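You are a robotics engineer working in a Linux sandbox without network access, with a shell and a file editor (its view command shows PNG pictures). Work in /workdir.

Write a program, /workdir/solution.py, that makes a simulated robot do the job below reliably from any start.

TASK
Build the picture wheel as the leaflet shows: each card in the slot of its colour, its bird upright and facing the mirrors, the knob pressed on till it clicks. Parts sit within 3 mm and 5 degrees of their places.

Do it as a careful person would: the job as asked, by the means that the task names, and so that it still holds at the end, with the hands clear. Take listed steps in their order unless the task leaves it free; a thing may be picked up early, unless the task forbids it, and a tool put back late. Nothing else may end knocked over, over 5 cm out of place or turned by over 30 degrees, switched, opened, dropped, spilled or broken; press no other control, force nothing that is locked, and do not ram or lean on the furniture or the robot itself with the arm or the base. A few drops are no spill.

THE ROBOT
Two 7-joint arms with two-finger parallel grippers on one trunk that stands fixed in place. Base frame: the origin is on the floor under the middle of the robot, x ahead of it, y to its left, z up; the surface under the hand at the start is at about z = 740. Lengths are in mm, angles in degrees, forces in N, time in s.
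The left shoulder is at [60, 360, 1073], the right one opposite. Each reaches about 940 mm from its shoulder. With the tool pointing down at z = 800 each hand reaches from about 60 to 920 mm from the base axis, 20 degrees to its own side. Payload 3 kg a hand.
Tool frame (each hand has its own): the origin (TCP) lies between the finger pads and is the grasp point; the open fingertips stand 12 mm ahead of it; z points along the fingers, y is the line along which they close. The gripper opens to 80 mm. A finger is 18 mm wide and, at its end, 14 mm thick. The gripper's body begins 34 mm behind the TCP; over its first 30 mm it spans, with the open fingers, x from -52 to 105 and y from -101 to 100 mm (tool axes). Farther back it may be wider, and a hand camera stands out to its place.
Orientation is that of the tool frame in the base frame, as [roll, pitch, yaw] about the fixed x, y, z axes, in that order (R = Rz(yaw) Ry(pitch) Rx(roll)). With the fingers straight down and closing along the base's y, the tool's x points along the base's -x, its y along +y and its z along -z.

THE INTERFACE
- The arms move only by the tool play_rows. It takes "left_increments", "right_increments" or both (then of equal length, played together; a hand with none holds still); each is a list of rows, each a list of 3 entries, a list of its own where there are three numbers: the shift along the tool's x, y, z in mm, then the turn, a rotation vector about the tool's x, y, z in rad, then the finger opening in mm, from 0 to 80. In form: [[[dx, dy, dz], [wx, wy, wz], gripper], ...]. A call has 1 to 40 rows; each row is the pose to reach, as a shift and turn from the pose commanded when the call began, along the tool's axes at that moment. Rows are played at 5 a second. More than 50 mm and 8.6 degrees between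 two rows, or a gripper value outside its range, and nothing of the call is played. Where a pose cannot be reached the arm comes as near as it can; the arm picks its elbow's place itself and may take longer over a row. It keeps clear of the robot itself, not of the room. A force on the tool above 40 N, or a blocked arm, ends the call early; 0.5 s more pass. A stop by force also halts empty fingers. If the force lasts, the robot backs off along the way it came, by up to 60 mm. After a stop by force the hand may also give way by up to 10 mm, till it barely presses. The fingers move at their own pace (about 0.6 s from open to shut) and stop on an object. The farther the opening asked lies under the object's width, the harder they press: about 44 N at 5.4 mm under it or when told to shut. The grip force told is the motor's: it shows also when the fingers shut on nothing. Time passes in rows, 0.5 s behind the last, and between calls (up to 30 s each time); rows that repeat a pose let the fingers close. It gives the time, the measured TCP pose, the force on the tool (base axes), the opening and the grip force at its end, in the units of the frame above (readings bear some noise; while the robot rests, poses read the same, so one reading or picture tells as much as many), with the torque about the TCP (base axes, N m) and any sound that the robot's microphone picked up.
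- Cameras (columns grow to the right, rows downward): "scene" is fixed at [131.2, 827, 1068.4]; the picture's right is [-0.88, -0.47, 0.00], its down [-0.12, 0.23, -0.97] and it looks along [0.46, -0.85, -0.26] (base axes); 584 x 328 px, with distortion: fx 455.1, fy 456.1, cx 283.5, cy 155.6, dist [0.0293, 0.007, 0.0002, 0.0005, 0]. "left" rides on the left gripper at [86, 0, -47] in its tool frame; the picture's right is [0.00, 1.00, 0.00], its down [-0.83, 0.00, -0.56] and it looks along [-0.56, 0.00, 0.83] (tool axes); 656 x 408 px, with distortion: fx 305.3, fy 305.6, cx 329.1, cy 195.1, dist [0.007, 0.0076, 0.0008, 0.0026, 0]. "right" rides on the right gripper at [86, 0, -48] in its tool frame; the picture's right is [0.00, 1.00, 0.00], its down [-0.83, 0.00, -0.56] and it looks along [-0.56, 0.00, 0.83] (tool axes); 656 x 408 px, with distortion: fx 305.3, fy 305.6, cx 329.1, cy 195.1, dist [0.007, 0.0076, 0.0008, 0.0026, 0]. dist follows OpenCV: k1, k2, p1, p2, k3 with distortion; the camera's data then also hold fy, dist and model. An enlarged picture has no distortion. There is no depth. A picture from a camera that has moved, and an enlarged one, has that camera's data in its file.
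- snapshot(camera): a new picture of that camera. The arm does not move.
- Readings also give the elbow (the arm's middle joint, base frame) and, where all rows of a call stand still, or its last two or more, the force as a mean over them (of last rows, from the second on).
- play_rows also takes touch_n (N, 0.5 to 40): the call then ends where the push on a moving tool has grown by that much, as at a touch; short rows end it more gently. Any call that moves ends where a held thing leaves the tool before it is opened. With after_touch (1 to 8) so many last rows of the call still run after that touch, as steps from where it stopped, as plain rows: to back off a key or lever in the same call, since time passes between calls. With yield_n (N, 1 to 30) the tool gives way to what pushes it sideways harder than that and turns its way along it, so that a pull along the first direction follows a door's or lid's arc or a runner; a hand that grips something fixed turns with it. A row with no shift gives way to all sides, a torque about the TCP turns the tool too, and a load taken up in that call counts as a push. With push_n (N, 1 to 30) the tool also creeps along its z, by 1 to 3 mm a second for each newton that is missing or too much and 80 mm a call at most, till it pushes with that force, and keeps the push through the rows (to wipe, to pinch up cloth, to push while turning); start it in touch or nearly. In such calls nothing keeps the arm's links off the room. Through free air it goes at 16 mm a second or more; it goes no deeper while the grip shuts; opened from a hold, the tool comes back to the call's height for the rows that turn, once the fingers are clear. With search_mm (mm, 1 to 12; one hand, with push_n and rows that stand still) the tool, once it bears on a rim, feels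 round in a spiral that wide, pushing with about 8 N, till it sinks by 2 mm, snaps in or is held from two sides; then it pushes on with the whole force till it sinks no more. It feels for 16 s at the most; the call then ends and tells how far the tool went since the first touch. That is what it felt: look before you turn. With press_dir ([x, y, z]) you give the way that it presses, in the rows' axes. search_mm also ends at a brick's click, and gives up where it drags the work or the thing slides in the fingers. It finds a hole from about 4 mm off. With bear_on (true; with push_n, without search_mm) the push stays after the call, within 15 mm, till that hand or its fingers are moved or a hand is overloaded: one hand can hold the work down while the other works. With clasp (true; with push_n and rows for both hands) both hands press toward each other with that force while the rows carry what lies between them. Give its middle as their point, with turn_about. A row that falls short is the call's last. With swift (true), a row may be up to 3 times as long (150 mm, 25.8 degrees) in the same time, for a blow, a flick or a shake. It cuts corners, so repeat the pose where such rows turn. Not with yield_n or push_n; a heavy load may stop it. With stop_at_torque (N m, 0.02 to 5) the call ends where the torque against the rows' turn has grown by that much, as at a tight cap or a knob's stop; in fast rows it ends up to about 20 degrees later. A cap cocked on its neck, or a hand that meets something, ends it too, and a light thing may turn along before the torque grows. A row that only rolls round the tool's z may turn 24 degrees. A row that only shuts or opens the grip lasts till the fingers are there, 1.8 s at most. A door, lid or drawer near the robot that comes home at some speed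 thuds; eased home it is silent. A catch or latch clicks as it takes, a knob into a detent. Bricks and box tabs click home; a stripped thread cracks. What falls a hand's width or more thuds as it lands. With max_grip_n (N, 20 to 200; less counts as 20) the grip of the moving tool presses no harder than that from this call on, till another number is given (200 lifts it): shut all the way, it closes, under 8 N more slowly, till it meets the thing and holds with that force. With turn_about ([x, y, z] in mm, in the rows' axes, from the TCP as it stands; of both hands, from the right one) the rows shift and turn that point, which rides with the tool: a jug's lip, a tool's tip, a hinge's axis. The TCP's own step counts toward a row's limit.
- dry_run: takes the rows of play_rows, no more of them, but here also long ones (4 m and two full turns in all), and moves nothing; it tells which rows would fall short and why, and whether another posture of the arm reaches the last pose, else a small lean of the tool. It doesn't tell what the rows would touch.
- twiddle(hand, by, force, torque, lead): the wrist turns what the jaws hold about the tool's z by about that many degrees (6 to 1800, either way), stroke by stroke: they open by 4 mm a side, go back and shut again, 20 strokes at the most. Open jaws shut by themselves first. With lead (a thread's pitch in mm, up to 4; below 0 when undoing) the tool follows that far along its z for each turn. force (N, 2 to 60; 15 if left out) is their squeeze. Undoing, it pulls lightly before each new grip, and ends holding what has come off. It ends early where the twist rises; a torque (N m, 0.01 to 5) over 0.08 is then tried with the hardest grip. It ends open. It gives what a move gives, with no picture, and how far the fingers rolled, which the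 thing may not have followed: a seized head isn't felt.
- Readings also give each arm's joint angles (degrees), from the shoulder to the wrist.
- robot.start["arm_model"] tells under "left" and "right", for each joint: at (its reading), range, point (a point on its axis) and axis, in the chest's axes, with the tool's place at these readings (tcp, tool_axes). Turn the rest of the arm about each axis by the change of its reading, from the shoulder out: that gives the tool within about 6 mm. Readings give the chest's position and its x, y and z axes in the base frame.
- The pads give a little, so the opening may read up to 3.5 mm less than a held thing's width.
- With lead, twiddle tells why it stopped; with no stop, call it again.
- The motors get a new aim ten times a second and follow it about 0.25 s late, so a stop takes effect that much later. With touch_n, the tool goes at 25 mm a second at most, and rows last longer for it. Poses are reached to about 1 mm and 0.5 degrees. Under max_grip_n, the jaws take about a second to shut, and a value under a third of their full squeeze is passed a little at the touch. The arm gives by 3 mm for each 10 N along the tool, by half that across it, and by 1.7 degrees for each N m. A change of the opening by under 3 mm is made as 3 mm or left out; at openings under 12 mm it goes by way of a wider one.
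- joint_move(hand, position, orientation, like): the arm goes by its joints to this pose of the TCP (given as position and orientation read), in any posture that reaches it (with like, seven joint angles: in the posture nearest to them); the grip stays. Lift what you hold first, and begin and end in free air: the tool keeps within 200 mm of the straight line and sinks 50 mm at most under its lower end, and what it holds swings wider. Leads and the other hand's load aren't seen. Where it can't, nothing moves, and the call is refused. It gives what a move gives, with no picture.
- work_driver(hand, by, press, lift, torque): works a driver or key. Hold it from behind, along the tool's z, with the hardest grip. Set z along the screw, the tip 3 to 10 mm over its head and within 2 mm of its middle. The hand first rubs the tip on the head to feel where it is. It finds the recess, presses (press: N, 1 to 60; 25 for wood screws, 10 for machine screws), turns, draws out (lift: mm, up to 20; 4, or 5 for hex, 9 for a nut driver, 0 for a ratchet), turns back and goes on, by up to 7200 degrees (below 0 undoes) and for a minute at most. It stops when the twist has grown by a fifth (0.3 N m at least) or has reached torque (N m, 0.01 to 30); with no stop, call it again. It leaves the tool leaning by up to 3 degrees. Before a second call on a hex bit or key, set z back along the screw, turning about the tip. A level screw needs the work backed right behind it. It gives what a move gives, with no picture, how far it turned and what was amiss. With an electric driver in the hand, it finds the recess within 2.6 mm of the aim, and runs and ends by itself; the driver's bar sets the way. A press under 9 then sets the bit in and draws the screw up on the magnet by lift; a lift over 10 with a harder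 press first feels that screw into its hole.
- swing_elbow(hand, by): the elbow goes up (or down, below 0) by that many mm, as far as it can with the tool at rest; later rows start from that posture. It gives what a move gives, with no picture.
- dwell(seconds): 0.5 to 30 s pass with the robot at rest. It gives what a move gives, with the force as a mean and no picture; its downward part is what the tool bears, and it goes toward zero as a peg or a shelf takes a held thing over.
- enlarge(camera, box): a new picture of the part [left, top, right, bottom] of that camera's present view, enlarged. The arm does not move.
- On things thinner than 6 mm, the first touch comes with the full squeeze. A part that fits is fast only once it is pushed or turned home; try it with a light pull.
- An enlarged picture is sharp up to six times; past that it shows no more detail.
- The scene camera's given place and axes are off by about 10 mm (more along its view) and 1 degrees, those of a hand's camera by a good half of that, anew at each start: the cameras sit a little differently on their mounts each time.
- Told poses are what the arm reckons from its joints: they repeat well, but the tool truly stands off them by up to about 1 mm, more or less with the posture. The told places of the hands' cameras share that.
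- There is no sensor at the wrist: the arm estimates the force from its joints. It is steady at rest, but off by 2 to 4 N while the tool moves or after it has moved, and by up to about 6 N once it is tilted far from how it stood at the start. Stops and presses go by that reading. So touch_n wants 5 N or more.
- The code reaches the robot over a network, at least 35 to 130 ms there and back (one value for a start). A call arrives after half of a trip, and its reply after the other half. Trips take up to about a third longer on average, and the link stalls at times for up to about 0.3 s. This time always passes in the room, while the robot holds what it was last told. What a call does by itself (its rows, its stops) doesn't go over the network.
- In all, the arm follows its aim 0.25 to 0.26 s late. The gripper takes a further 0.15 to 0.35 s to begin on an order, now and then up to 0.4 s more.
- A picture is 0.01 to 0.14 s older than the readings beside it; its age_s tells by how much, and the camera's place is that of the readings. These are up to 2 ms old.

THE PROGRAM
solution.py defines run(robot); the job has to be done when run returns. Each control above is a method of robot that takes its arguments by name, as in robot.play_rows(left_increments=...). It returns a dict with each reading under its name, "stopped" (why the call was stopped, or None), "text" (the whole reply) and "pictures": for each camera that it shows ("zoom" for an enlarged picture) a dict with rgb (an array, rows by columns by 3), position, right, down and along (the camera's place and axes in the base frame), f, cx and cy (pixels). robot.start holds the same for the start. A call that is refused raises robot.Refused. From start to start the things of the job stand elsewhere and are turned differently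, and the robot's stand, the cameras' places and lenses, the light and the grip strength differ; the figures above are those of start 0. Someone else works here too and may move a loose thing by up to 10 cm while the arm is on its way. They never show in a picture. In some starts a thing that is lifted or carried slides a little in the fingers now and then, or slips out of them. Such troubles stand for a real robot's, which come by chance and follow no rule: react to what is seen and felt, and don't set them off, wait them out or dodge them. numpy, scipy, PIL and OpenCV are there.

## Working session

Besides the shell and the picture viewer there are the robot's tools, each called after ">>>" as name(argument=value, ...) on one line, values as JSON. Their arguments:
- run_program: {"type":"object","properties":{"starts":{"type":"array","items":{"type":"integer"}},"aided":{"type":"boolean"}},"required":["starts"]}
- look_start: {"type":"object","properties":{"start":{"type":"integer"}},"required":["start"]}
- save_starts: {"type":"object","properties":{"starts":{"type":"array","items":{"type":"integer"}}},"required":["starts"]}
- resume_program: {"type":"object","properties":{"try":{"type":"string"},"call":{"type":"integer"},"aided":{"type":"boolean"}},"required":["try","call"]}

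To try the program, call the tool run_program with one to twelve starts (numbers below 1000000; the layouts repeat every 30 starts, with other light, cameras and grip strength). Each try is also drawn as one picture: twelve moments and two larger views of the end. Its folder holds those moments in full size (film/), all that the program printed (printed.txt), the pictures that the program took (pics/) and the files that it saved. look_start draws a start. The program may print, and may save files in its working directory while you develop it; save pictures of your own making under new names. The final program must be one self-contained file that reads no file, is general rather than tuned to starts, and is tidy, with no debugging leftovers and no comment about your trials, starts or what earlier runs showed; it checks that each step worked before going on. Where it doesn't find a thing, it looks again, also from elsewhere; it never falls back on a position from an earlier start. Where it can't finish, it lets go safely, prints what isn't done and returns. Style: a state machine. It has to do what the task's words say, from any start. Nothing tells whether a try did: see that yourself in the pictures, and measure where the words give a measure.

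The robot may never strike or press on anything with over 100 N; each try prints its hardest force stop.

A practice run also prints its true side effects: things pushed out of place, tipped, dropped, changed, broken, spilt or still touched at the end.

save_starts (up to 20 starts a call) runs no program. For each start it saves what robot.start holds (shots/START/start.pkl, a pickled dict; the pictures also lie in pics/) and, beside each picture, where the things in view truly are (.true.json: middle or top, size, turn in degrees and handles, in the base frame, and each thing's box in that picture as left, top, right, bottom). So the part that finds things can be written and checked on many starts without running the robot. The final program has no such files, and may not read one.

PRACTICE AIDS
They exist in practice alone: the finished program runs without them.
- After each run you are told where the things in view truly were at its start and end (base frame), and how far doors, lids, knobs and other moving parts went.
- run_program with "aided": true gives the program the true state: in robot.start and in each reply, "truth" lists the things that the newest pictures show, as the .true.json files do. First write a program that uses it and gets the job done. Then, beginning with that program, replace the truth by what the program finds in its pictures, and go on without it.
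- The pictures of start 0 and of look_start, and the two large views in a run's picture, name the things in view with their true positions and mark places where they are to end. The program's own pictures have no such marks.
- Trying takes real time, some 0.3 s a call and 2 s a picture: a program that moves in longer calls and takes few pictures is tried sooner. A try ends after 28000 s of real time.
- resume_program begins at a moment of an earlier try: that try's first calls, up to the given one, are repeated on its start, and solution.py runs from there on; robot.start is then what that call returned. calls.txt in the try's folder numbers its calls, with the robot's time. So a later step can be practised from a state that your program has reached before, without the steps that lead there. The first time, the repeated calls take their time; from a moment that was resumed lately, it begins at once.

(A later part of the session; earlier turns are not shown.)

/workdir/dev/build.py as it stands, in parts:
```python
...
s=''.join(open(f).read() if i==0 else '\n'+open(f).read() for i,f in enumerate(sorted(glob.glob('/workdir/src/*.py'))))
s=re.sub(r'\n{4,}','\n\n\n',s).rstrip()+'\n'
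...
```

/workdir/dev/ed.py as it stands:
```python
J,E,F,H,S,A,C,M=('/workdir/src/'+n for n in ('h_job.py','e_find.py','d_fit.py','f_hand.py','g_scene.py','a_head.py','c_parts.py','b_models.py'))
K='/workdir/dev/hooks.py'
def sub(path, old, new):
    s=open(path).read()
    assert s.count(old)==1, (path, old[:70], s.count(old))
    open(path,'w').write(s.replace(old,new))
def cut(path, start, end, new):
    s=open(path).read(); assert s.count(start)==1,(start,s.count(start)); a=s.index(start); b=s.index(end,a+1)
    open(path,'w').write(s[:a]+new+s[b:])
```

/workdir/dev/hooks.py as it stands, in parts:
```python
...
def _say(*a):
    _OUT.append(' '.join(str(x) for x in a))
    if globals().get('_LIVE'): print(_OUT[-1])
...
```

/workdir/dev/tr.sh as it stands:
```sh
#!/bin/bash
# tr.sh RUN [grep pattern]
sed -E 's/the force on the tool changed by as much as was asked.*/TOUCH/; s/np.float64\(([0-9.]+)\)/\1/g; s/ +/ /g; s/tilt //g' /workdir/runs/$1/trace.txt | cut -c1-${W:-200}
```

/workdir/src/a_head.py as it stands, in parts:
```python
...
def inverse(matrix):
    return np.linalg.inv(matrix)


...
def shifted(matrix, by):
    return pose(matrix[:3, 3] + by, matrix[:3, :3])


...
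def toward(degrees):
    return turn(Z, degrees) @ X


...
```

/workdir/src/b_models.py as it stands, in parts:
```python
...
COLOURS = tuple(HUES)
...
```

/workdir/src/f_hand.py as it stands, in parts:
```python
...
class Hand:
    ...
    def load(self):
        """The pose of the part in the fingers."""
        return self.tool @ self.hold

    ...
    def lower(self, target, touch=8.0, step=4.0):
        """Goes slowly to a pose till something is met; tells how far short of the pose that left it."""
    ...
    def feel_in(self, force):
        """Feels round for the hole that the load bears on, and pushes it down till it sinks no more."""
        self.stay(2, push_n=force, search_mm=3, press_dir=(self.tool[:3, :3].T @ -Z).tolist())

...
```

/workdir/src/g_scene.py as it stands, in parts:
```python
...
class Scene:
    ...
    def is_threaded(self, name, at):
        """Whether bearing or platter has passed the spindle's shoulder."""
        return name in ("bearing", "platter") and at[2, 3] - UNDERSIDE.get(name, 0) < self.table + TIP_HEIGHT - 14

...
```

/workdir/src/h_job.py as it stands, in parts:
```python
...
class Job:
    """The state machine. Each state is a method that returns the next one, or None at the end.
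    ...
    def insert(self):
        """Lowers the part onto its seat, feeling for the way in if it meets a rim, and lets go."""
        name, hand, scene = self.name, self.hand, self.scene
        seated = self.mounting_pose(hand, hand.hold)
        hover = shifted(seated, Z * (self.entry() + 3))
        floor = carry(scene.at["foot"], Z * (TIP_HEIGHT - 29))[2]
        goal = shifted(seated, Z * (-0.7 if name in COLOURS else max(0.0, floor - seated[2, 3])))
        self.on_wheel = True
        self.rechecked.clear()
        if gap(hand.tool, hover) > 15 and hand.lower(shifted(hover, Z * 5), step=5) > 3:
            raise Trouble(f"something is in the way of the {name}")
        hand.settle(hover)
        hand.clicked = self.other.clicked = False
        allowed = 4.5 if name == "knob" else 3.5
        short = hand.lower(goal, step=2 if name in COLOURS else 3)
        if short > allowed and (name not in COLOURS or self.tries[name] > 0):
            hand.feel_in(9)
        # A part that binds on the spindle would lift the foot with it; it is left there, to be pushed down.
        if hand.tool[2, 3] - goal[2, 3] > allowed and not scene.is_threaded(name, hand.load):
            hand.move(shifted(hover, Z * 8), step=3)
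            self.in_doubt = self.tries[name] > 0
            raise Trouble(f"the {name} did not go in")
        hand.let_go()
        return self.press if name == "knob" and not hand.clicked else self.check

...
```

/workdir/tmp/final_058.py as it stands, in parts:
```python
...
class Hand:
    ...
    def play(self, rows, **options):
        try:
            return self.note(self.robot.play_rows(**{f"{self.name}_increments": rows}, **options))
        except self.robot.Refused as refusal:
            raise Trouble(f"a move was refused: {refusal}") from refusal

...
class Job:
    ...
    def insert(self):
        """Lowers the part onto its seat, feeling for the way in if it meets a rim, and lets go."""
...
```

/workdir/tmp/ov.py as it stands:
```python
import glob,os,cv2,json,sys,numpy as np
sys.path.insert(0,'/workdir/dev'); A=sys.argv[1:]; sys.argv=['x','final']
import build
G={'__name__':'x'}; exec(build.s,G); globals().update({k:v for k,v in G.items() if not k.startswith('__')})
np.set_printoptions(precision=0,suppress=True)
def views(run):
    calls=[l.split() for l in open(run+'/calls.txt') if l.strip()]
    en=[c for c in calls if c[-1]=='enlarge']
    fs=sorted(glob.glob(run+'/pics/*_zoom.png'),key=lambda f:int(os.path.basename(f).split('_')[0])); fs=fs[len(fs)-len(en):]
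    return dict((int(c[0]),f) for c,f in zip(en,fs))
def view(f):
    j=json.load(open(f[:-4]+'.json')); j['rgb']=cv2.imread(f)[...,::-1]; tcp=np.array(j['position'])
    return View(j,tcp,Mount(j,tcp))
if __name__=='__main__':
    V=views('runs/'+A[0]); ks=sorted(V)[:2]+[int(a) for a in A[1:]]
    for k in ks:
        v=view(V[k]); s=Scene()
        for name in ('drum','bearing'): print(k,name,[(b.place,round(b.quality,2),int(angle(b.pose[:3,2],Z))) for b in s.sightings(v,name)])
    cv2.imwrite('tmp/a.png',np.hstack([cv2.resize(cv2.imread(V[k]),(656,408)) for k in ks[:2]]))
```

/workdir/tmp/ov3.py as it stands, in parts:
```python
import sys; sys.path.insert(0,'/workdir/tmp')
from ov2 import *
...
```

```bash
cd /workdir; cat runs/058_start247/printed.txt; awk '$2>95 && $2<185' runs/058_start247/calls.txt | tr '\n' ';' | sed 's/play_rows/P/g; s/enlarge/E/g; s/ s / /g'; cat > tmp/sheet.py <<'E'
import sys; sys.path.insert(0,'/workdir/tmp')
from ov import *
ims=[]
for a in A:
    if '_' in a: V=views('runs/'+a); tag=a[-3:]; continue
    lo,hi=map(int,a.split('-'))
    for k in sorted(V):
        if lo<=k<=hi: im=cv2.resize(cv2.imread(V[k]),(380,236)); cv2.putText(im,f'{tag} #{k}',(5,18),0,.6,(0,255,255),2); ims.append(im)
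ims+=[ims[0]*0]*(-len(ims)%4)
cv2.imwrite('tmp/a.png',np.vstack([np.hstack(ims[k:k+4]) for k in range(0,len(ims),4)]))
E
python tmp/sheet.py 058_start247 68-104; ls runs/058_start247/film
```

```text
platter: it does not sit right
The picture wheel is built.
53 98.7 P;54 98.9 E;55 99.8 P;56 103.7 P;57 105.1 P;58 106.3 P;59 108.2 P;60 108.3 E;61 108.4 E;62 111.6 P;63 111.7 E;64 114.8 P;65 115.0 E;66 120.1 P;67 120.2 E;68 121.1 P;69 123.5 P;70 125.4 P;71 126.8 P;72 130.5 P;73 130.6 E;74 130.7 E;75 132.6 P;76 133.9 joint_move;77 137.4 P;78 137.5 E;79 139.7 P;80 140.5 P;81 141.3 P;82 142.1 P;83 144.1 P;84 145.3 P;85 159.4 P;86 160.8 P;87 162.1 P;88 163.9 P;89 164.0 E;90 166.6 P;91 166.7 E;92 171.8 P;93 177.1 P;94 177.9 P;95 178.7 P;96 179.6 P;97 180.4 P;98 182.4 P;99 184.8 P;00_0s.png
01_27s.png
02_50s.png
03_89s.png
04_120s.png
05_159s.png
06_209s.png
07_267s.png
08_335s.png
09_461s.png
10_573s.png
11_690s.png
```

View /workdir/tmp/a.png

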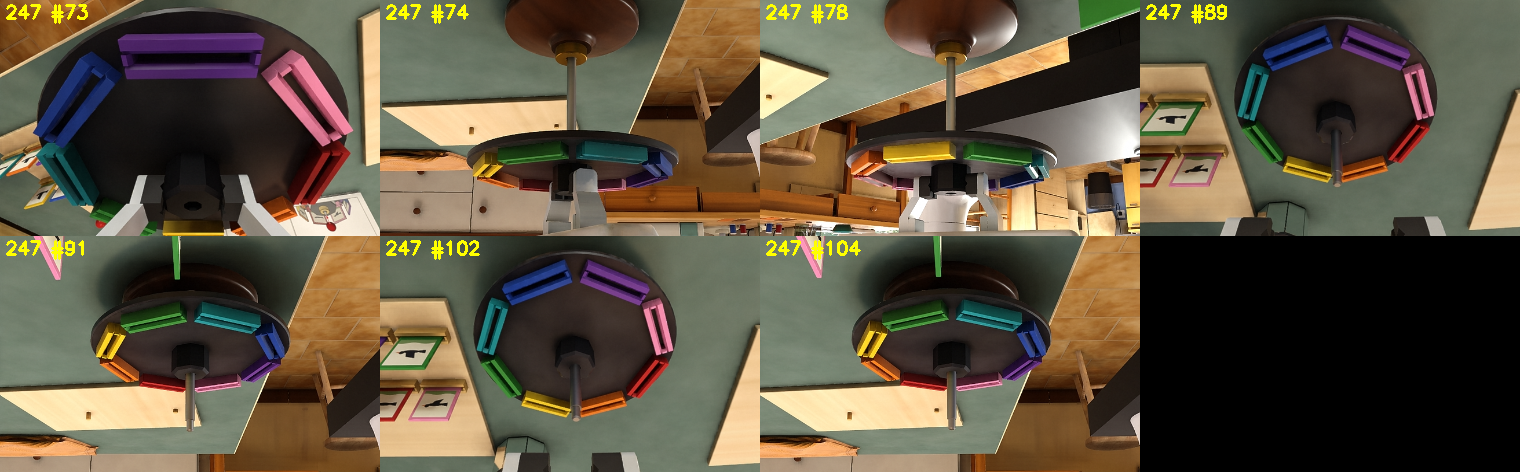

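```bash
cd /workdir && cat > dev/short.py <<'E'

_ns = Job.next_step
Job.next_step = lambda s: None if 'drum' in s.scene.built else _ns(s)
E
python dev/build.py dev/short.py
```

```text
2195 lines
```

>>> run_program(starts=[247,253,257], aided=true)

```text
start 247: the program ran to its end; ended at 205 s after 123 calls; force stops 0; side effects: none; picture: runs/059_start247/film.png
truly, at the start (base frame, mm): walnut wheel foot middle [428.0, 14.0, 799.0], turned -47.0 degrees; brass bearing middle [429.0, 329.0, 753.0], turned 18.0 degrees; slotted platter middle [586.0, 312.0, 762.0], turned -39.0 degrees; mirror drum middle [655.0, -59.0, 771.0], turned -84.0 degrees; red bird card middle [505.0, -183.0, 774.0], turned -90.0 degrees; orange bird card middle [435.0, -237.0, 774.0], turned -90.0 degrees; yellow bird card middle [505.0, -291.0, 774.0], turned -90.0 degrees; green bird card middle [435.0, -129.0, 774.0], turned -90.0 degrees; teal bird card middle [435.0, -291.0, 774.0], turned -90.0 degrees; blue bird card middle [505.0, -237.0, 774.0], turned -90.0 degrees; purple bird card middle [435.0, -183.0, 774.0], turned -90.0 degrees; pink bird card middle [505.0, -129.0, 774.0], turned -90.0 degrees; ball knob middle [671.0, -320.0, 751.0], turned 73.0 degrees; bird card board middle [530.0, -210.0, 748.0], turned -90.0 degrees; picture wheel leaflet middle [856.0, 5.0, 873.0], turned -96.0 degrees; platter board middle [551.0, 308.0, 750.0], turned -84.0 degrees
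truly, at the end (base frame, mm): walnut wheel foot middle [428.0, 14.0, 799.0], turned -47.0 degrees; slotted platter middle [428.0, 13.0, 794.0], turned -22.0 degrees; mirror drum middle [428.0, 13.0, 817.0], turned -157.0 degrees; red bird card middle [505.0, -183.0, 774.0], turned -90.0 degrees; orange bird card middle [435.0, -237.0, 774.0], turned -90.0 degrees; yellow bird card middle [505.0, -291.0, 774.0], turned -90.0 degrees; green bird card middle [435.0, -129.0, 774.0], turned -90.0 degrees; teal bird card middle [435.0, -291.0, 774.0], turned -90.0 degrees; blue bird card middle [505.0, -237.0, 774.0], turned -90.0 degrees; purple bird card middle [435.0, -183.0, 774.0], turned -90.0 degrees; pink bird card middle [505.0, -129.0, 774.0], turned -90.0 degrees; ball knob middle [671.0, -320.0, 751.0], turned 73.0 degrees; platter board middle [551.0, 308.0, 750.0], turned -84.0 degrees; bird card board middle [530.0, -210.0, 748.0], turned -90.0 degrees
calls 124 clock 204.9 cpu 10

start 253: the program ran to its end; ended at 205 s after 119 calls; force stops 0; side effects: none; picture: runs/059_start253/film.png
truly, at the start (base frame, mm): walnut wheel foot middle [514.0, -46.0, 799.0], turned -90.0 degrees; brass bearing middle [529.0, 385.0, 753.0], turned -38.0 degrees; slotted platter middle [681.0, 290.0, 762.0], turned -52.0 degrees; mirror drum middle [651.0, -169.0, 779.0], turned 100.0 degrees; red bird card middle [596.0, -219.0, 774.0], turned -92.0 degrees; orange bird card middle [524.0, -271.0, 774.0], turned -92.0 degrees; yellow bird card middle [592.0, -327.0, 774.0], turned -92.0 degrees; green bird card middle [528.0, -163.0, 774.0], turned -92.0 degrees; teal bird card middle [523.0, -325.0, 774.0], turned -92.0 degrees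; blue bird card middle [594.0, -273.0, 774.0], turned -92.0 degrees; purple bird card middle [526.0, -217.0, 774.0], turned -92.0 degrees; pink bird card middle [597.0, -165.0, 774.0], turned -92.0 degrees; ball knob middle [774.0, -253.0, 751.0], turned -87.0 degrees; bird card board middle [620.0, -247.0, 748.0], turned -92.0 degrees; platter board middle [647.0, 294.0, 750.0], turned -97.0 degrees
truly, at the end (base frame, mm): walnut wheel foot middle [514.0, -46.0, 799.0], turned -90.0 degrees; brass bearing middle [514.0, -46.0, 775.0], turned 51.0 degrees; slotted platter middle [514.0, -46.0, 794.0], turned -22.0 degrees; mirror drum middle [515.0, -46.0, 817.0], turned 113.0 degrees; red bird card middle [596.0, -219.0, 774.0], turned -92.0 degrees; orange bird card middle [524.0, -271.0, 774.0], turned -92.0 degrees; yellow bird card middle [592.0, -327.0, 774.0], turned -92.0 degrees; green bird card middle [528.0, -163.0, 774.0], turned -92.0 degrees; teal bird card middle [523.0, -325.0, 774.0], turned -92.0 degrees; blue bird card middle [594.0, -273.0, 774.0], turned -92.0 degrees; purple bird card middle [526.0, -217.0, 774.0], turned -92.0 degrees; pink bird card middle [598.0, -165.0, 774.0], turned -92.0 degrees; ball knob middle [774.0, -253.0, 751.0], turned -87.0 degrees; platter board middle [647.0, 294.0, 750.0], turned -97.0 degrees; bird card board middle [620.0, -247.0, 748.0], turned -92.0 degrees
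calls 120 clock 204.4 cpu 13

start 257: the program ran to its end; ended at 199 s after 118 calls; force stops 0; side effects: none; picture: runs/059_start257/film.png
truly, at the start (base frame, mm): walnut wheel foot middle [514.0, -75.0, 799.0], turned -170.0 degrees; brass bearing middle [412.0, 233.0, 753.0], turned -72.0 degrees; slotted platter middle [575.0, 242.0, 762.0], turned -47.0 degrees; mirror drum middle [650.0, -353.0, 779.0], turned 90.0 degrees; red bird card middle [517.0, -295.0, 774.0], turned -95.0 degrees; orange bird card middle [442.0, -343.0, 774.0], turned -95.0 degrees; yellow bird card middle [507.0, -402.0, 774.0], turned -95.0 degrees; green bird card middle [452.0, -235.0, 774.0], turned -95.0 degrees; teal bird card middle [438.0, -396.0, 774.0], turned -95.0 degrees; blue bird card middle [512.0, -349.0, 774.0], turned -95.0 degrees; purple bird card middle [447.0, -289.0, 774.0], turned -95.0 degrees; pink bird card middle [521.0, -241.0, 774.0], turned -95.0 degrees; ball knob middle [573.0, -375.0, 759.0], turned 78.0 degrees; bird card board middle [539.0, -324.0, 748.0], turned -95.0 degrees; picture wheel leaflet middle [854.0, -65.0, 873.0], turned -91.0 degrees; platter board middle [540.0, 243.0, 750.0], turned -92.0 degrees
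truly, at the end (base frame, mm): walnut wheel foot middle [514.0, -75.0, 799.0], turned -170.0 degrees; slotted platter middle [514.0, -76.0, 794.0], turned -22.0 degrees; mirror drum middle [514.0, -76.0, 817.0], turned 22.0 degrees; red bird card middle [517.0, -295.0, 774.0], turned -95.0 degrees; orange bird card middle [442.0, -343.0, 774.0], turned -95.0 degrees; yellow bird card middle [507.0, -402.0, 774.0], turned -95.0 degrees; green bird card middle [452.0, -235.0, 774.0], turned -95.0 degrees; teal bird card middle [438.0, -396.0, 774.0], turned -95.0 degrees; blue bird card middle [512.0, -349.0, 774.0], turned -95.0 degrees; purple bird card middle [447.0, -289.0, 774.0], turned -95.0 degrees; pink bird card middle [521.0, -241.0, 774.0], turned -95.0 degrees; ball knob middle [573.0, -375.0, 759.0], turned 78.0 degrees; platter board middle [540.0, 243.0, 750.0], turned -92.0 degrees; bird card board middle [539.0, -324.0, 748.0], turned -95.0 degrees; picture wheel leaflet middle [854.0, -65.0, 873.0], turned -91.0 degrees
calls 119 clock 198.9 cpu 12
```

```bash
cd /workdir && cat > solution.py <<'E'
def run(robot):
    s = robot.start
    print([l for l in s['text'].split('\n') if not l.startswith(('right_', 'chest')) and l.strip()][:16])
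    r = robot.snapshot(camera='right')
    print([(t['name'], t['centre'], t['tilt']) for t in r.get('truth') or [] if t['name'] in ('slotted platter', 'walnut wheel foot', 'brass bearing')])
E
```

```text
(no output)
```

>>> resume_program(try="058_start247", call=85, aided=true)

```text
start 247: the program ran to its end; ended at 160 s after 1 calls; force stops 1, the hardest at 59 N; side effects: prax platter is still touched; prax foot is still touched; picture: runs/060_start247/film.png
truly, at the start (base frame, mm): walnut wheel foot middle [428.0, 14.0, 799.0], turned -47.0 degrees; brass bearing middle [429.0, 329.0, 753.0], turned 18.0 degrees; slotted platter middle [586.0, 312.0, 762.0], turned -39.0 degrees; mirror drum middle [655.0, -59.0, 771.0], turned -84.0 degrees; red bird card middle [505.0, -183.0, 774.0], turned -90.0 degrees; orange bird card middle [435.0, -237.0, 774.0], turned -90.0 degrees; yellow bird card middle [505.0, -291.0, 774.0], turned -90.0 degrees; green bird card middle [435.0, -129.0, 774.0], turned -90.0 degrees; teal bird card middle [435.0, -291.0, 774.0], turned -90.0 degrees; blue bird card middle [505.0, -237.0, 774.0], turned -90.0 degrees; purple bird card middle [435.0, -183.0, 774.0], turned -90.0 degrees; pink bird card middle [505.0, -129.0, 774.0], turned -90.0 degrees; ball knob middle [671.0, -320.0, 751.0], turned 73.0 degrees; bird card board middle [530.0, -210.0, 748.0], turned -90.0 degrees; picture wheel leaflet middle [856.0, 5.0, 873.0], turned -96.0 degrees; platter board middle [551.0, 308.0, 750.0], turned -84.0 degrees
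truly, at the end (base frame, mm): walnut wheel foot middle [428.0, 17.0, 799.0], turned -46.0 degrees; slotted platter middle [428.0, 17.0, 813.0], turned -23.0 degrees; mirror drum middle [655.0, -59.0, 771.0], turned -84.0 degrees; red bird card middle [505.0, -183.0, 774.0], turned -90.0 degrees; orange bird card middle [435.0, -237.0, 774.0], turned -90.0 degrees; green bird card middle [435.0, -129.0, 774.0], turned -90.0 degrees; teal bird card middle [435.0, -291.0, 774.0], turned -90.0 degrees; blue bird card middle [505.0, -237.0, 774.0], turned -90.0 degrees; purple bird card middle [435.0, -183.0, 774.0], turned -90.0 degrees; pink bird card middle [505.0, -129.0, 774.0], turned -90.0 degrees; ball knob middle [671.0, -320.0, 751.0], turned 73.0 degrees; bird card board middle [530.0, -210.0, 748.0], turned -90.0 degrees; picture wheel leaflet middle [856.0, 5.0, 873.0], turned -96.0 degrees; platter board middle [551.0, 308.0, 750.0], turned -84.0 degrees
['clock: 159.4', 'left_position: [429.1, 16.3, 824.6]', 'left_orientation: [179.8, -0.5, 156.9]', 'left_wrist_force: [-1.1, 0.9, 0.0]', 'left_mean force: [-0.24, 1.89, 5.74]', 'left_wrist_torque: [0.02, -0.01, 0.12]', 'left_grip_width: 29.8', 'left_gripper_force: 43.1', 'left_joint angles: [45.5, 19.0, -2.3, 135.9, 1.6, 25.7, 18.7]', 'left_elbow: [189.0, 233.9, 1345.1]', "left joints allow a turn about the tool's z of: [270.0, -140.0]", 'the left tool went since the first touch: [0.7, 3.0, 0.0]', 'stops so far: 1, the hardest at 59 N', 'stopped in row 2 (left hand): the force on the tool passed its limit at 59 N (the readings are from after the stop); the commanded pose is now the measured one']
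[('walnut wheel foot', [428.0, 17.0, 799.0], 0), ('brass bearing', [428.0, 16.0, 775.0], 0), ('slotted platter', [428.0, 17.0, 813.0], 0)]
```

```bash
cd /workdir && cp solution.py tmp/peek.py && cp tmp/final_058.py solution.py; W=150 dev/tr.sh 059_start247 | grep -A7 "aim platter"
```

```text
[aim platter] #77 t=131
 elbow right [37.5, -19.3, -18.7, 154.3, -8.8, 44.4, -63.7] -> [20.0, -18.5, -0.5, 154.5, -0.1, 43.9, -70.3]
 load moved 0.9 hold [ 0.3 -0.4 24.3] lean 0.8 REL [ 0.2 0. -0.5] q [0.71, 0.94]
[insert platter] #84 t=141
 lower left 0.4 F [-0.5, 0.2, 0.5]
[check platter] #91 t=152
 at seat platter q 0.80 off [ 0.1 0.7 -0.2] lean 0.5 yaw -22.4 ERR [-0.2 0.2 -1.1] 0/0 dyaw -0.0
[locate drum] #96 t=161
```

```bash
cd /workdir && python - <<'E'
import glob,pickle,re,collections,numpy as np
n=collections.Counter()
for d in sorted(glob.glob('runs/0[345]*_start*')):
    try: L=pickle.load(open(d+'/rec.pkl','rb')); S=pickle.load(open(d+'/snaps.pkl','rb'))
    except Exception: continue
    for k,(a,st,snap) in enumerate(S):
        if st!='insert': continue
        b=S[k+1][0] if k+1<len(S) else len(L)-1; name=snap['job']['name']; h=snap['hand']
        kind=name if name in('bearing','platter','drum','knob') else 'card'; n[kind]+=1
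        for i in range(a+1,b+1):
            if 'search_mm' in L[i][1]:
                r=L[i][2]; went=re.search(r'first touch: (.*)',r['text'])
                print(d[5:],name,'z',L[i-1][2][h+'_position'][2],'->',r[h+'_position'][2],'F',L[i-1][2][h+'_wrist_force'],went and went.group(1),str(r['stopped'])[:50],'next',S[k+1][1] if k+1<len(S) else None)
print(n)
E
```

```text
030_start24 drum z 849.2 -> 830.1 F [-1.9, 0.7, 2.0] [0.0, 0.2, -19.0] stopped in row 2 (left hand): it sank and bears ag next check
032_start68 bearing z 836.7 -> 824.7 F [-0.2, 1.1, 0.4] [-3.0, -0.5, -11.9] stopped in row 2 (left hand): it sank and bears ag next check
033_start97 platter z 871.3 -> 824.2 F [-0.7, 1.6, 0.0] [-0.7, 0.7, -47.1] stopped in row 2 (left hand): it sank and bears ag next check
035_start129 bearing z 851.3 -> 843.6 F [-1.5, -0.6, -1.0] [0.0, 0.0, -7.4] stopped in row 2 (left hand): it sank and bears ag next recover
035_start164 platter z 876.6 -> 823.6 F [1.6, 0.6, -0.3] [1.0, 0.7, -52.7] stopped in row 2 (left hand): it sank and bears ag next check
050_start412 platter z 873.9 -> 823.9 F [1.2, -1.9, -1.6] [1.0, -0.4, -49.7] stopped in row 2 (left hand): it sank and bears ag next check
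051_start458 platter z 886.6 -> 824.9 F [2.4, 0.4, -1.2] [1.7, 0.4, -61.7] stopped in row 2 (left hand): it sank and bears ag next check
Counter({'card': 773, 'bearing': 109, 'platter': 105, 'drum': 104, 'knob': 82})
```

```bash
cd /workdir && cat > tmp/e3.py <<'E'
import sys; sys.path.insert(0,'/workdir/dev')
from ed import *
sub(J,'''        if short > allowed and (name not in COLOURS or self.tries[name] > 0):
            hand.feel_in(9)
''','''        if short > allowed and name not in COLOURS:  # it may only have rubbed
            short = hand.lower(goal, step=2)
        # Feeling round with a part that is threaded already would bring the hand down on the spindle's tip.
        if short > allowed and not scene.is_threaded(name, hand.load) and (name not in COLOURS or self.tries[name] > 0):
            hand.feel_in(9)
''')
E
python tmp/e3.py && python dev/build.py final && cp solution.py tmp/final_061.py && awk 'length>120' solution.py | head -3
cat > dev/miss.py <<'E'

# aims bearing, platter and drum off by a little on their first try, and stops after the drum
_ns = Job.next_step
Job.next_step = lambda s: None if 'drum' in s.scene.built else _ns(s)
_ins = Job.insert
def _off(s):
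    if s.tries[s.name] == 0:
        rng = np.random.default_rng(int(abs(s.scene.at['foot'][0, 3]) * 7) + len(s.scene.built))
        by = toward(rng.uniform(0, 360)) * rng.uniform(1.2, 2.4); _say('  INJECTED aim error', by)
        s.hand.hold = inverse(s.hand.tool) @ shifted(s.hand.load, by)
    return _ins(s)
Job.insert = _off
E
python dev/build.py dev/miss.py
```

```text
2081 lines
2207 lines
```

>>> run_program(starts=[531,535,547,552], aided=true)

```text
start 531: the program ran to its end; ended at 221 s after 129 calls; force stops 0; side effects: none; picture: runs/061_start531/film.png
truly, at the start (base frame, mm): walnut wheel foot middle [459.0, 71.0, 799.0], turned 84.0 degrees; brass bearing middle [412.0, 390.0, 753.0], turned 73.0 degrees; slotted platter middle [583.0, 336.0, 762.0], turned -33.0 degrees; mirror drum middle [579.0, -115.0, 779.0], turned 166.0 degrees; red bird card middle [497.0, -191.0, 774.0], turned -91.0 degrees; orange bird card middle [426.0, -244.0, 774.0], turned -91.0 degrees; yellow bird card middle [494.0, -299.0, 774.0], turned -91.0 degrees; green bird card middle [428.0, -136.0, 774.0], turned -91.0 degrees; teal bird card middle [424.0, -298.0, 774.0], turned -91.0 degrees; blue bird card middle [496.0, -245.0, 774.0], turned -91.0 degrees; purple bird card middle [427.0, -190.0, 774.0], turned -91.0 degrees; pink bird card middle [498.0, -137.0, 774.0], turned -91.0 degrees; ball knob middle [674.0, -145.0, 751.0], turned -129.0 degrees; picture wheel leaflet middle [889.0, 26.0, 873.0], turned -73.0 degrees; platter board middle [549.0, 329.0, 750.0], turned -78.0 degrees; bird card board middle [521.0, -219.0, 748.0], turned -91.0 degrees
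truly, at the end (base frame, mm): walnut wheel foot middle [460.0, 71.0, 799.0], turned 84.0 degrees; slotted platter middle [460.0, 71.0, 794.0], turned -23.0 degrees; mirror drum middle [459.0, 71.0, 817.0], turned 112.0 degrees; red bird card middle [497.0, -191.0, 774.0], turned -91.0 degrees; orange bird card middle [426.0, -244.0, 774.0], turned -91.0 degrees; yellow bird card middle [494.0, -299.0, 774.0], turned -91.0 degrees; green bird card middle [428.0, -136.0, 774.0], turned -91.0 degrees; teal bird card middle [424.0, -298.0, 774.0], turned -91.0 degrees; blue bird card middle [496.0, -245.0, 774.0], turned -91.0 degrees; purple bird card middle [427.0, -190.0, 774.0], turned -91.0 degrees; pink bird card middle [498.0, -137.0, 774.0], turned -91.0 degrees; ball knob middle [674.0, -145.0, 751.0], turned -129.0 degrees; platter board middle [549.0, 329.0, 750.0], turned -78.0 degrees; bird card board middle [521.0, -219.0, 748.0], turned -91.0 degrees
drum: the drum slipped out of the fingers
calls 130 clock 220.8 cpu 11

start 535: the program ran to its end; ended at 300 s after 169 calls; force stops 0; side effects: none; picture: runs/061_start535/film.png
truly, at the start (base frame, mm): walnut wheel foot middle [411.0, 96.0, 799.0], turned -163.0 degrees; brass bearing middle [388.0, 305.0, 753.0], turned -82.0 degrees; slotted platter middle [522.0, 324.0, 762.0], turned -37.0 degrees; mirror drum middle [595.0, -189.0, 779.0], turned -98.0 degrees; red bird card middle [470.0, -187.0, 774.0], turned -98.0 degrees; orange bird card middle [393.0, -231.0, 774.0], turned -98.0 degrees; yellow bird card middle [455.0, -294.0, 774.0], turned -98.0 degrees; green bird card middle [408.0, -124.0, 774.0], turned -98.0 degrees; teal bird card middle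 [386.0, -285.0, 774.0], turned -98.0 degrees; blue bird card middle [463.0, -241.0, 774.0], turned -98.0 degrees; purple bird card middle [401.0, -178.0, 774.0], turned -98.0 degrees; pink bird card middle [477.0, -134.0, 774.0], turned -98.0 degrees; ball knob middle [491.0, -318.0, 759.0], turned 33.0 degrees; bird card board middle [491.0, -218.0, 748.0], turned -98.0 degrees; platter board middle [487.0, 319.0, 750.0], turned -82.0 degrees
truly, at the end (base frame, mm): walnut wheel foot middle [411.0, 96.0, 799.0], turned -163.0 degrees; brass bearing middle [411.0, 96.0, 775.0], turned -46.0 degrees; slotted platter middle [411.0, 96.0, 794.0], turned -28.0 degrees; mirror drum middle [411.0, 96.0, 817.0], turned -163.0 degrees; red bird card middle [470.0, -187.0, 774.0], turned -98.0 degrees; orange bird card middle [393.0, -231.0, 774.0], turned -98.0 degrees; yellow bird card middle [455.0, -294.0, 774.0], turned -98.0 degrees; green bird card middle [408.0, -124.0, 774.0], turned -98.0 degrees; teal bird card middle [386.0, -285.0, 774.0], turned -98.0 degrees; blue bird card middle [463.0, -241.0, 774.0], turned -98.0 degrees; purple bird card middle [400.0, -178.0, 774.0], turned -98.0 degrees; pink bird card middle [477.0, -134.0, 774.0], turned -98.0 degrees; ball knob middle [491.0, -318.0, 759.0], turned 33.0 degrees; platter board middle [487.0, 319.0, 750.0], turned -82.0 degrees; bird card board middle [491.0, -218.0, 748.0], turned -98.0 degrees
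bearing: it does not sit right
calls 170 clock 299.9 cpu 19

start 547: the program ran to its end; ended at 284 s after 157 calls; force stops 0; side effects: none; picture: runs/061_start547/film.png
truly, at the start (base frame, mm): walnut wheel foot middle [428.0, 14.0, 799.0], turned -47.0 degrees; brass bearing middle [429.0, 329.0, 753.0], turned 18.0 degrees; slotted platter middle [586.0, 312.0, 762.0], turned -39.0 degrees; mirror drum middle [655.0, -59.0, 771.0], turned -84.0 degrees; red bird card middle [505.0, -183.0, 774.0], turned -90.0 degrees; orange bird card middle [435.0, -237.0, 774.0], turned -90.0 degrees; yellow bird card middle [505.0, -291.0, 774.0], turned -90.0 degrees; green bird card middle [435.0, -129.0, 774.0], turned -90.0 degrees; teal bird card middle [435.0, -291.0, 774.0], turned -90.0 degrees; blue bird card middle [505.0, -237.0, 774.0], turned -90.0 degrees; purple bird card middle [435.0, -183.0, 774.0], turned -90.0 degrees; pink bird card middle [505.0, -129.0, 774.0], turned -90.0 degrees; ball knob middle [671.0, -320.0, 751.0], turned 73.0 degrees; bird card board middle [530.0, -210.0, 748.0], turned -90.0 degrees; platter board middle [551.0, 308.0, 750.0], turned -84.0 degrees; picture wheel leaflet middle [856.0, 5.0, 873.0], turned -96.0 degrees
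truly, at the end (base frame, mm): walnut wheel foot middle [427.0, 14.0, 799.0], turned -45.0 degrees; brass bearing middle [427.0, 14.0, 775.0], turned 73.0 degrees; slotted platter middle [427.0, 14.0, 794.0], turned -22.0 degrees; mirror drum middle [427.0, 14.0, 817.0], turned -157.0 degrees; red bird card middle [505.0, -183.0, 774.0], turned -90.0 degrees; orange bird card middle [435.0, -237.0, 774.0], turned -90.0 degrees; yellow bird card middle [505.0, -291.0, 774.0], turned -90.0 degrees; green bird card middle [435.0, -129.0, 774.0], turned -90.0 degrees; teal bird card middle [435.0, -291.0, 774.0], turned -90.0 degrees; blue bird card middle [505.0, -237.0, 774.0], turned -90.0 degrees; purple bird card middle [435.0, -183.0, 774.0], turned -90.0 degrees; pink bird card middle [505.0, -129.0, 774.0], turned -90.0 degrees; ball knob middle [671.0, -320.0, 751.0], turned 73.0 degrees; platter board middle [551.0, 308.0, 750.0], turned -84.0 degrees; bird card board middle [530.0, -210.0, 748.0], turned -90.0 degrees
bearing: it does not sit right
bearing: it does not sit right
bearing: it does not sit right
calls 158 clock 284.1 cpu 12

start 552: the program ran to its end; ended at 264 s after 150 calls; force stops 0; side effects: none; picture: runs/061_start552/film.png
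truly, at the start (base frame, mm): walnut wheel foot middle [600.0, 43.0, 799.0], turned 116.0 degrees; brass bearing middle [553.0, 306.0, 753.0], turned -86.0 degrees; slotted platter middle [687.0, 314.0, 762.0], turned -42.0 degrees; mirror drum middle [775.0, -154.0, 779.0], turned -110.0 degrees; red bird card middle [645.0, -177.0, 774.0], turned -85.0 degrees; orange bird card middle [580.0, -237.0, 774.0], turned -85.0 degrees; yellow bird card middle [654.0, -285.0, 774.0], turned -85.0 degrees; green bird card middle [570.0, -129.0, 774.0], turned -85.0 degrees; teal bird card middle [585.0, -291.0, 774.0], turned -85.0 degrees; blue bird card middle [650.0, -231.0, 774.0], turned -85.0 degrees; purple bird card middle [575.0, -183.0, 774.0], turned -85.0 degrees; pink bird card middle [640.0, -123.0, 774.0], turned -85.0 degrees; ball knob middle [539.0, -149.0, 759.0], turned -140.0 degrees; bird card board middle [672.0, -202.0, 748.0], turned -85.0 degrees; platter board middle [652.0, 312.0, 750.0], turned -87.0 degrees
truly, at the end (base frame, mm): walnut wheel foot middle [598.0, 43.0, 799.0], turned 116.0 degrees; brass bearing middle [598.0, 43.0, 775.0], turned -46.0 degrees; slotted platter middle [597.0, 43.0, 794.0], turned -24.0 degrees; mirror drum middle [597.0, 43.0, 817.0], turned -159.0 degrees; red bird card middle [645.0, -177.0, 774.0], turned -85.0 degrees; orange bird card middle [580.0, -237.0, 774.0], turned -85.0 degrees; yellow bird card middle [654.0, -285.0, 774.0], turned -85.0 degrees; green bird card middle [570.0, -129.0, 774.0], turned -85.0 degrees; teal bird card middle [585.0, -291.0, 774.0], turned -85.0 degrees; blue bird card middle [650.0, -231.0, 774.0], turned -85.0 degrees; purple bird card middle [575.0, -183.0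, 774.0], turned -85.0 degrees; pink bird card middle [640.0, -123.0, 774.0], turned -85.0 degrees; ball knob middle [539.0, -149.0, 759.0], turned -140.0 degrees; platter board middle [652.0, 312.0, 750.0], turned -87.0 degrees; bird card board middle [672.0, -202.0, 748.0], turned -85.0 degrees
calls 151 clock 263.8 cpu 19
```

```bash
cd /workdir && cp tmp/final_061.py solution.py; for s in 531 535 547 552; do echo == $s; grep -E "INJECTED|pushed|TROUBLE|push_down|stops so far|passed its limit" runs/061_start$s/trace.txt | cut -c1-120; awk '/^\[/{p=($0~/insert/)} p&&/lower left/{printf "%s ", $3}' runs/061_start$s/trace.txt; echo; done
```

```text
== 531
  INJECTED aim error [0.3 1.2 0. ]
  INJECTED aim error [-1.5  0.7  0. ]
  pushed [461.8, 70.1, 824.5] [-0.6, -1.2, 1.3] False
  TROUBLE the drum slipped out of the fingers #106 q [0.79]
1.1 52.3 44.3 0.2 
== 535
  INJECTED aim error [1.3 0.4 0. ]
[push_down bearing] #93 t=176
  INJECTED aim error [-0.2  1.9  0. ]
  pushed [412.8, 95.2, 824.1] [1.3, -1.4, 0.3] False
  INJECTED aim error [-0.8 -1.6  0. ]
  pushed [410.1, 96.3, 831.8] [-0.9, 0.4, 1.6] False
34.0 1.2 51.8 50.5 39.1 38.9 
== 547
  INJECTED aim error [-1.2 -0.5  0. ]
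[push_down bearing] #63 t=106
[push_down bearing] #77 t=136
[push_down bearing] #88 t=162
  INJECTED aim error [ 1.9 -1.1  0. ]
  INJECTED aim error [2.1 0.9 0. ]
19.2 18.2 -0.2 1.3 
== 552
  INJECTED aim error [2.1 0.2 0. ]
  INJECTED aim error [1.  1.2 0. ]
  INJECTED aim error [ 1.7 -0.7  0. ]
0.7 0.5 0.8 
```

```bash
cd /workdir && W=140 dev/tr.sh 061_start547 | sed -n '/insert bearing/,/locate platter/p' | grep -v elbow; for d in runs/0[3-6]*_start*; do [ -f $d/trace.txt ] && c=$(grep -c "^\[push_down bearing" $d/trace.txt) && echo -n "${d:5}:$c "; done; echo
```

```text
[insert bearing] #52 t=95
 #57 left [429.9, 14.2, 848.1] F [-0.5, 1.0, -6.7] w 25.2 stopped in row 11 (left hand): TOUCH
 lower left 19.2 F [-0.5, 1.0, -6.7]
 #58 left [430.9, 14.1, 847.1] F [-0.6, -0.1, 1.2] w 25.2 stopped in row 6 (left hand): TOUCH
 lower left 18.2 F [-0.6, -0.1, 1.2]
[check bearing] #60 t=105
 at seat bearing q 1.00 off [ 0.7 -0.1 63.1] lean 2.5 yaw -1.8 ERR [ 1.1 0.4 -1.4] 2/2 
[push_down bearing] #63 t=106
 lower left 0.6 F [-2.7, -1.8, 0.8]
 #71 left [432.6, 6.3, 856.6] F [-0.7, -1.8, 2.7] w 15.3 stopped in row 10 (left hand): TOUCH
 #72 left [433.2, 5.0, 856.2] F [-3.1, -0.9, 0.8] w 15.3 stopped in row 6 (left hand): TOUCH
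 lower left 67.8 F [-3.1, -0.9, 0.8]
[check bearing] #73 t=127
 at seat bearing q 1.00 off [-0.6 -0. 62. ] lean 6.2 yaw 4.8 ERR [-0.3 0.4 -0.6] 6/6 
[push_down bearing] #77 t=136
 lower left -0.1 F [0.6, -1.7, 1.2]
 #83 left [421.2, 10.2, 827.9] F [1.2, -1.0, 0.8] w 15.3 stopped in row 23 (left hand): TOUCH
 #84 left [421.3, 8.6, 824.6] F [0.9, -0.8, 1.1] w 15.3 stopped in row 7 (left hand): TOUCH
 lower left 36.3 F [0.9, -0.8, 1.1]
[check bearing] #85 t=156
 at seat bearing q 0.97 off [-0.5 0.1 30.3] lean 6.4 yaw 0.2 ERR [-0.1 0.3 -0.2] 6/6 
[push_down bearing] #88 t=162
 lower left -0.2 F [-1.1, -1.0, 2.2]
 lower left 5.8 F [-1.3, -0.5, 16.8]
[check bearing] #96 t=183
 at seat bearing q 0.87 off [ 0.2 -0. -0.4] lean 0.5 yaw -2.2 ERR [-0.5 0.5 -0.8] 0/0 
[locate platter] #100 t=192
030_start2:3 030_start22:1 031_start2:2 032_start62:3 033_start97:1 040_start129:1 041_start188:2 041_start204:3 042_start204:2 050_start410:1 050_start412:1 061_start535:1 061_start547:3 
```

```bash
cd /workdir && python dev/build.py final && cmp solution.py tmp/final_061.py && echo same && grep -n -i -E "truth|open\(|pickle|start [0-9]|trial|debug" solution.py | head
```

```text
2081 lines
same
```

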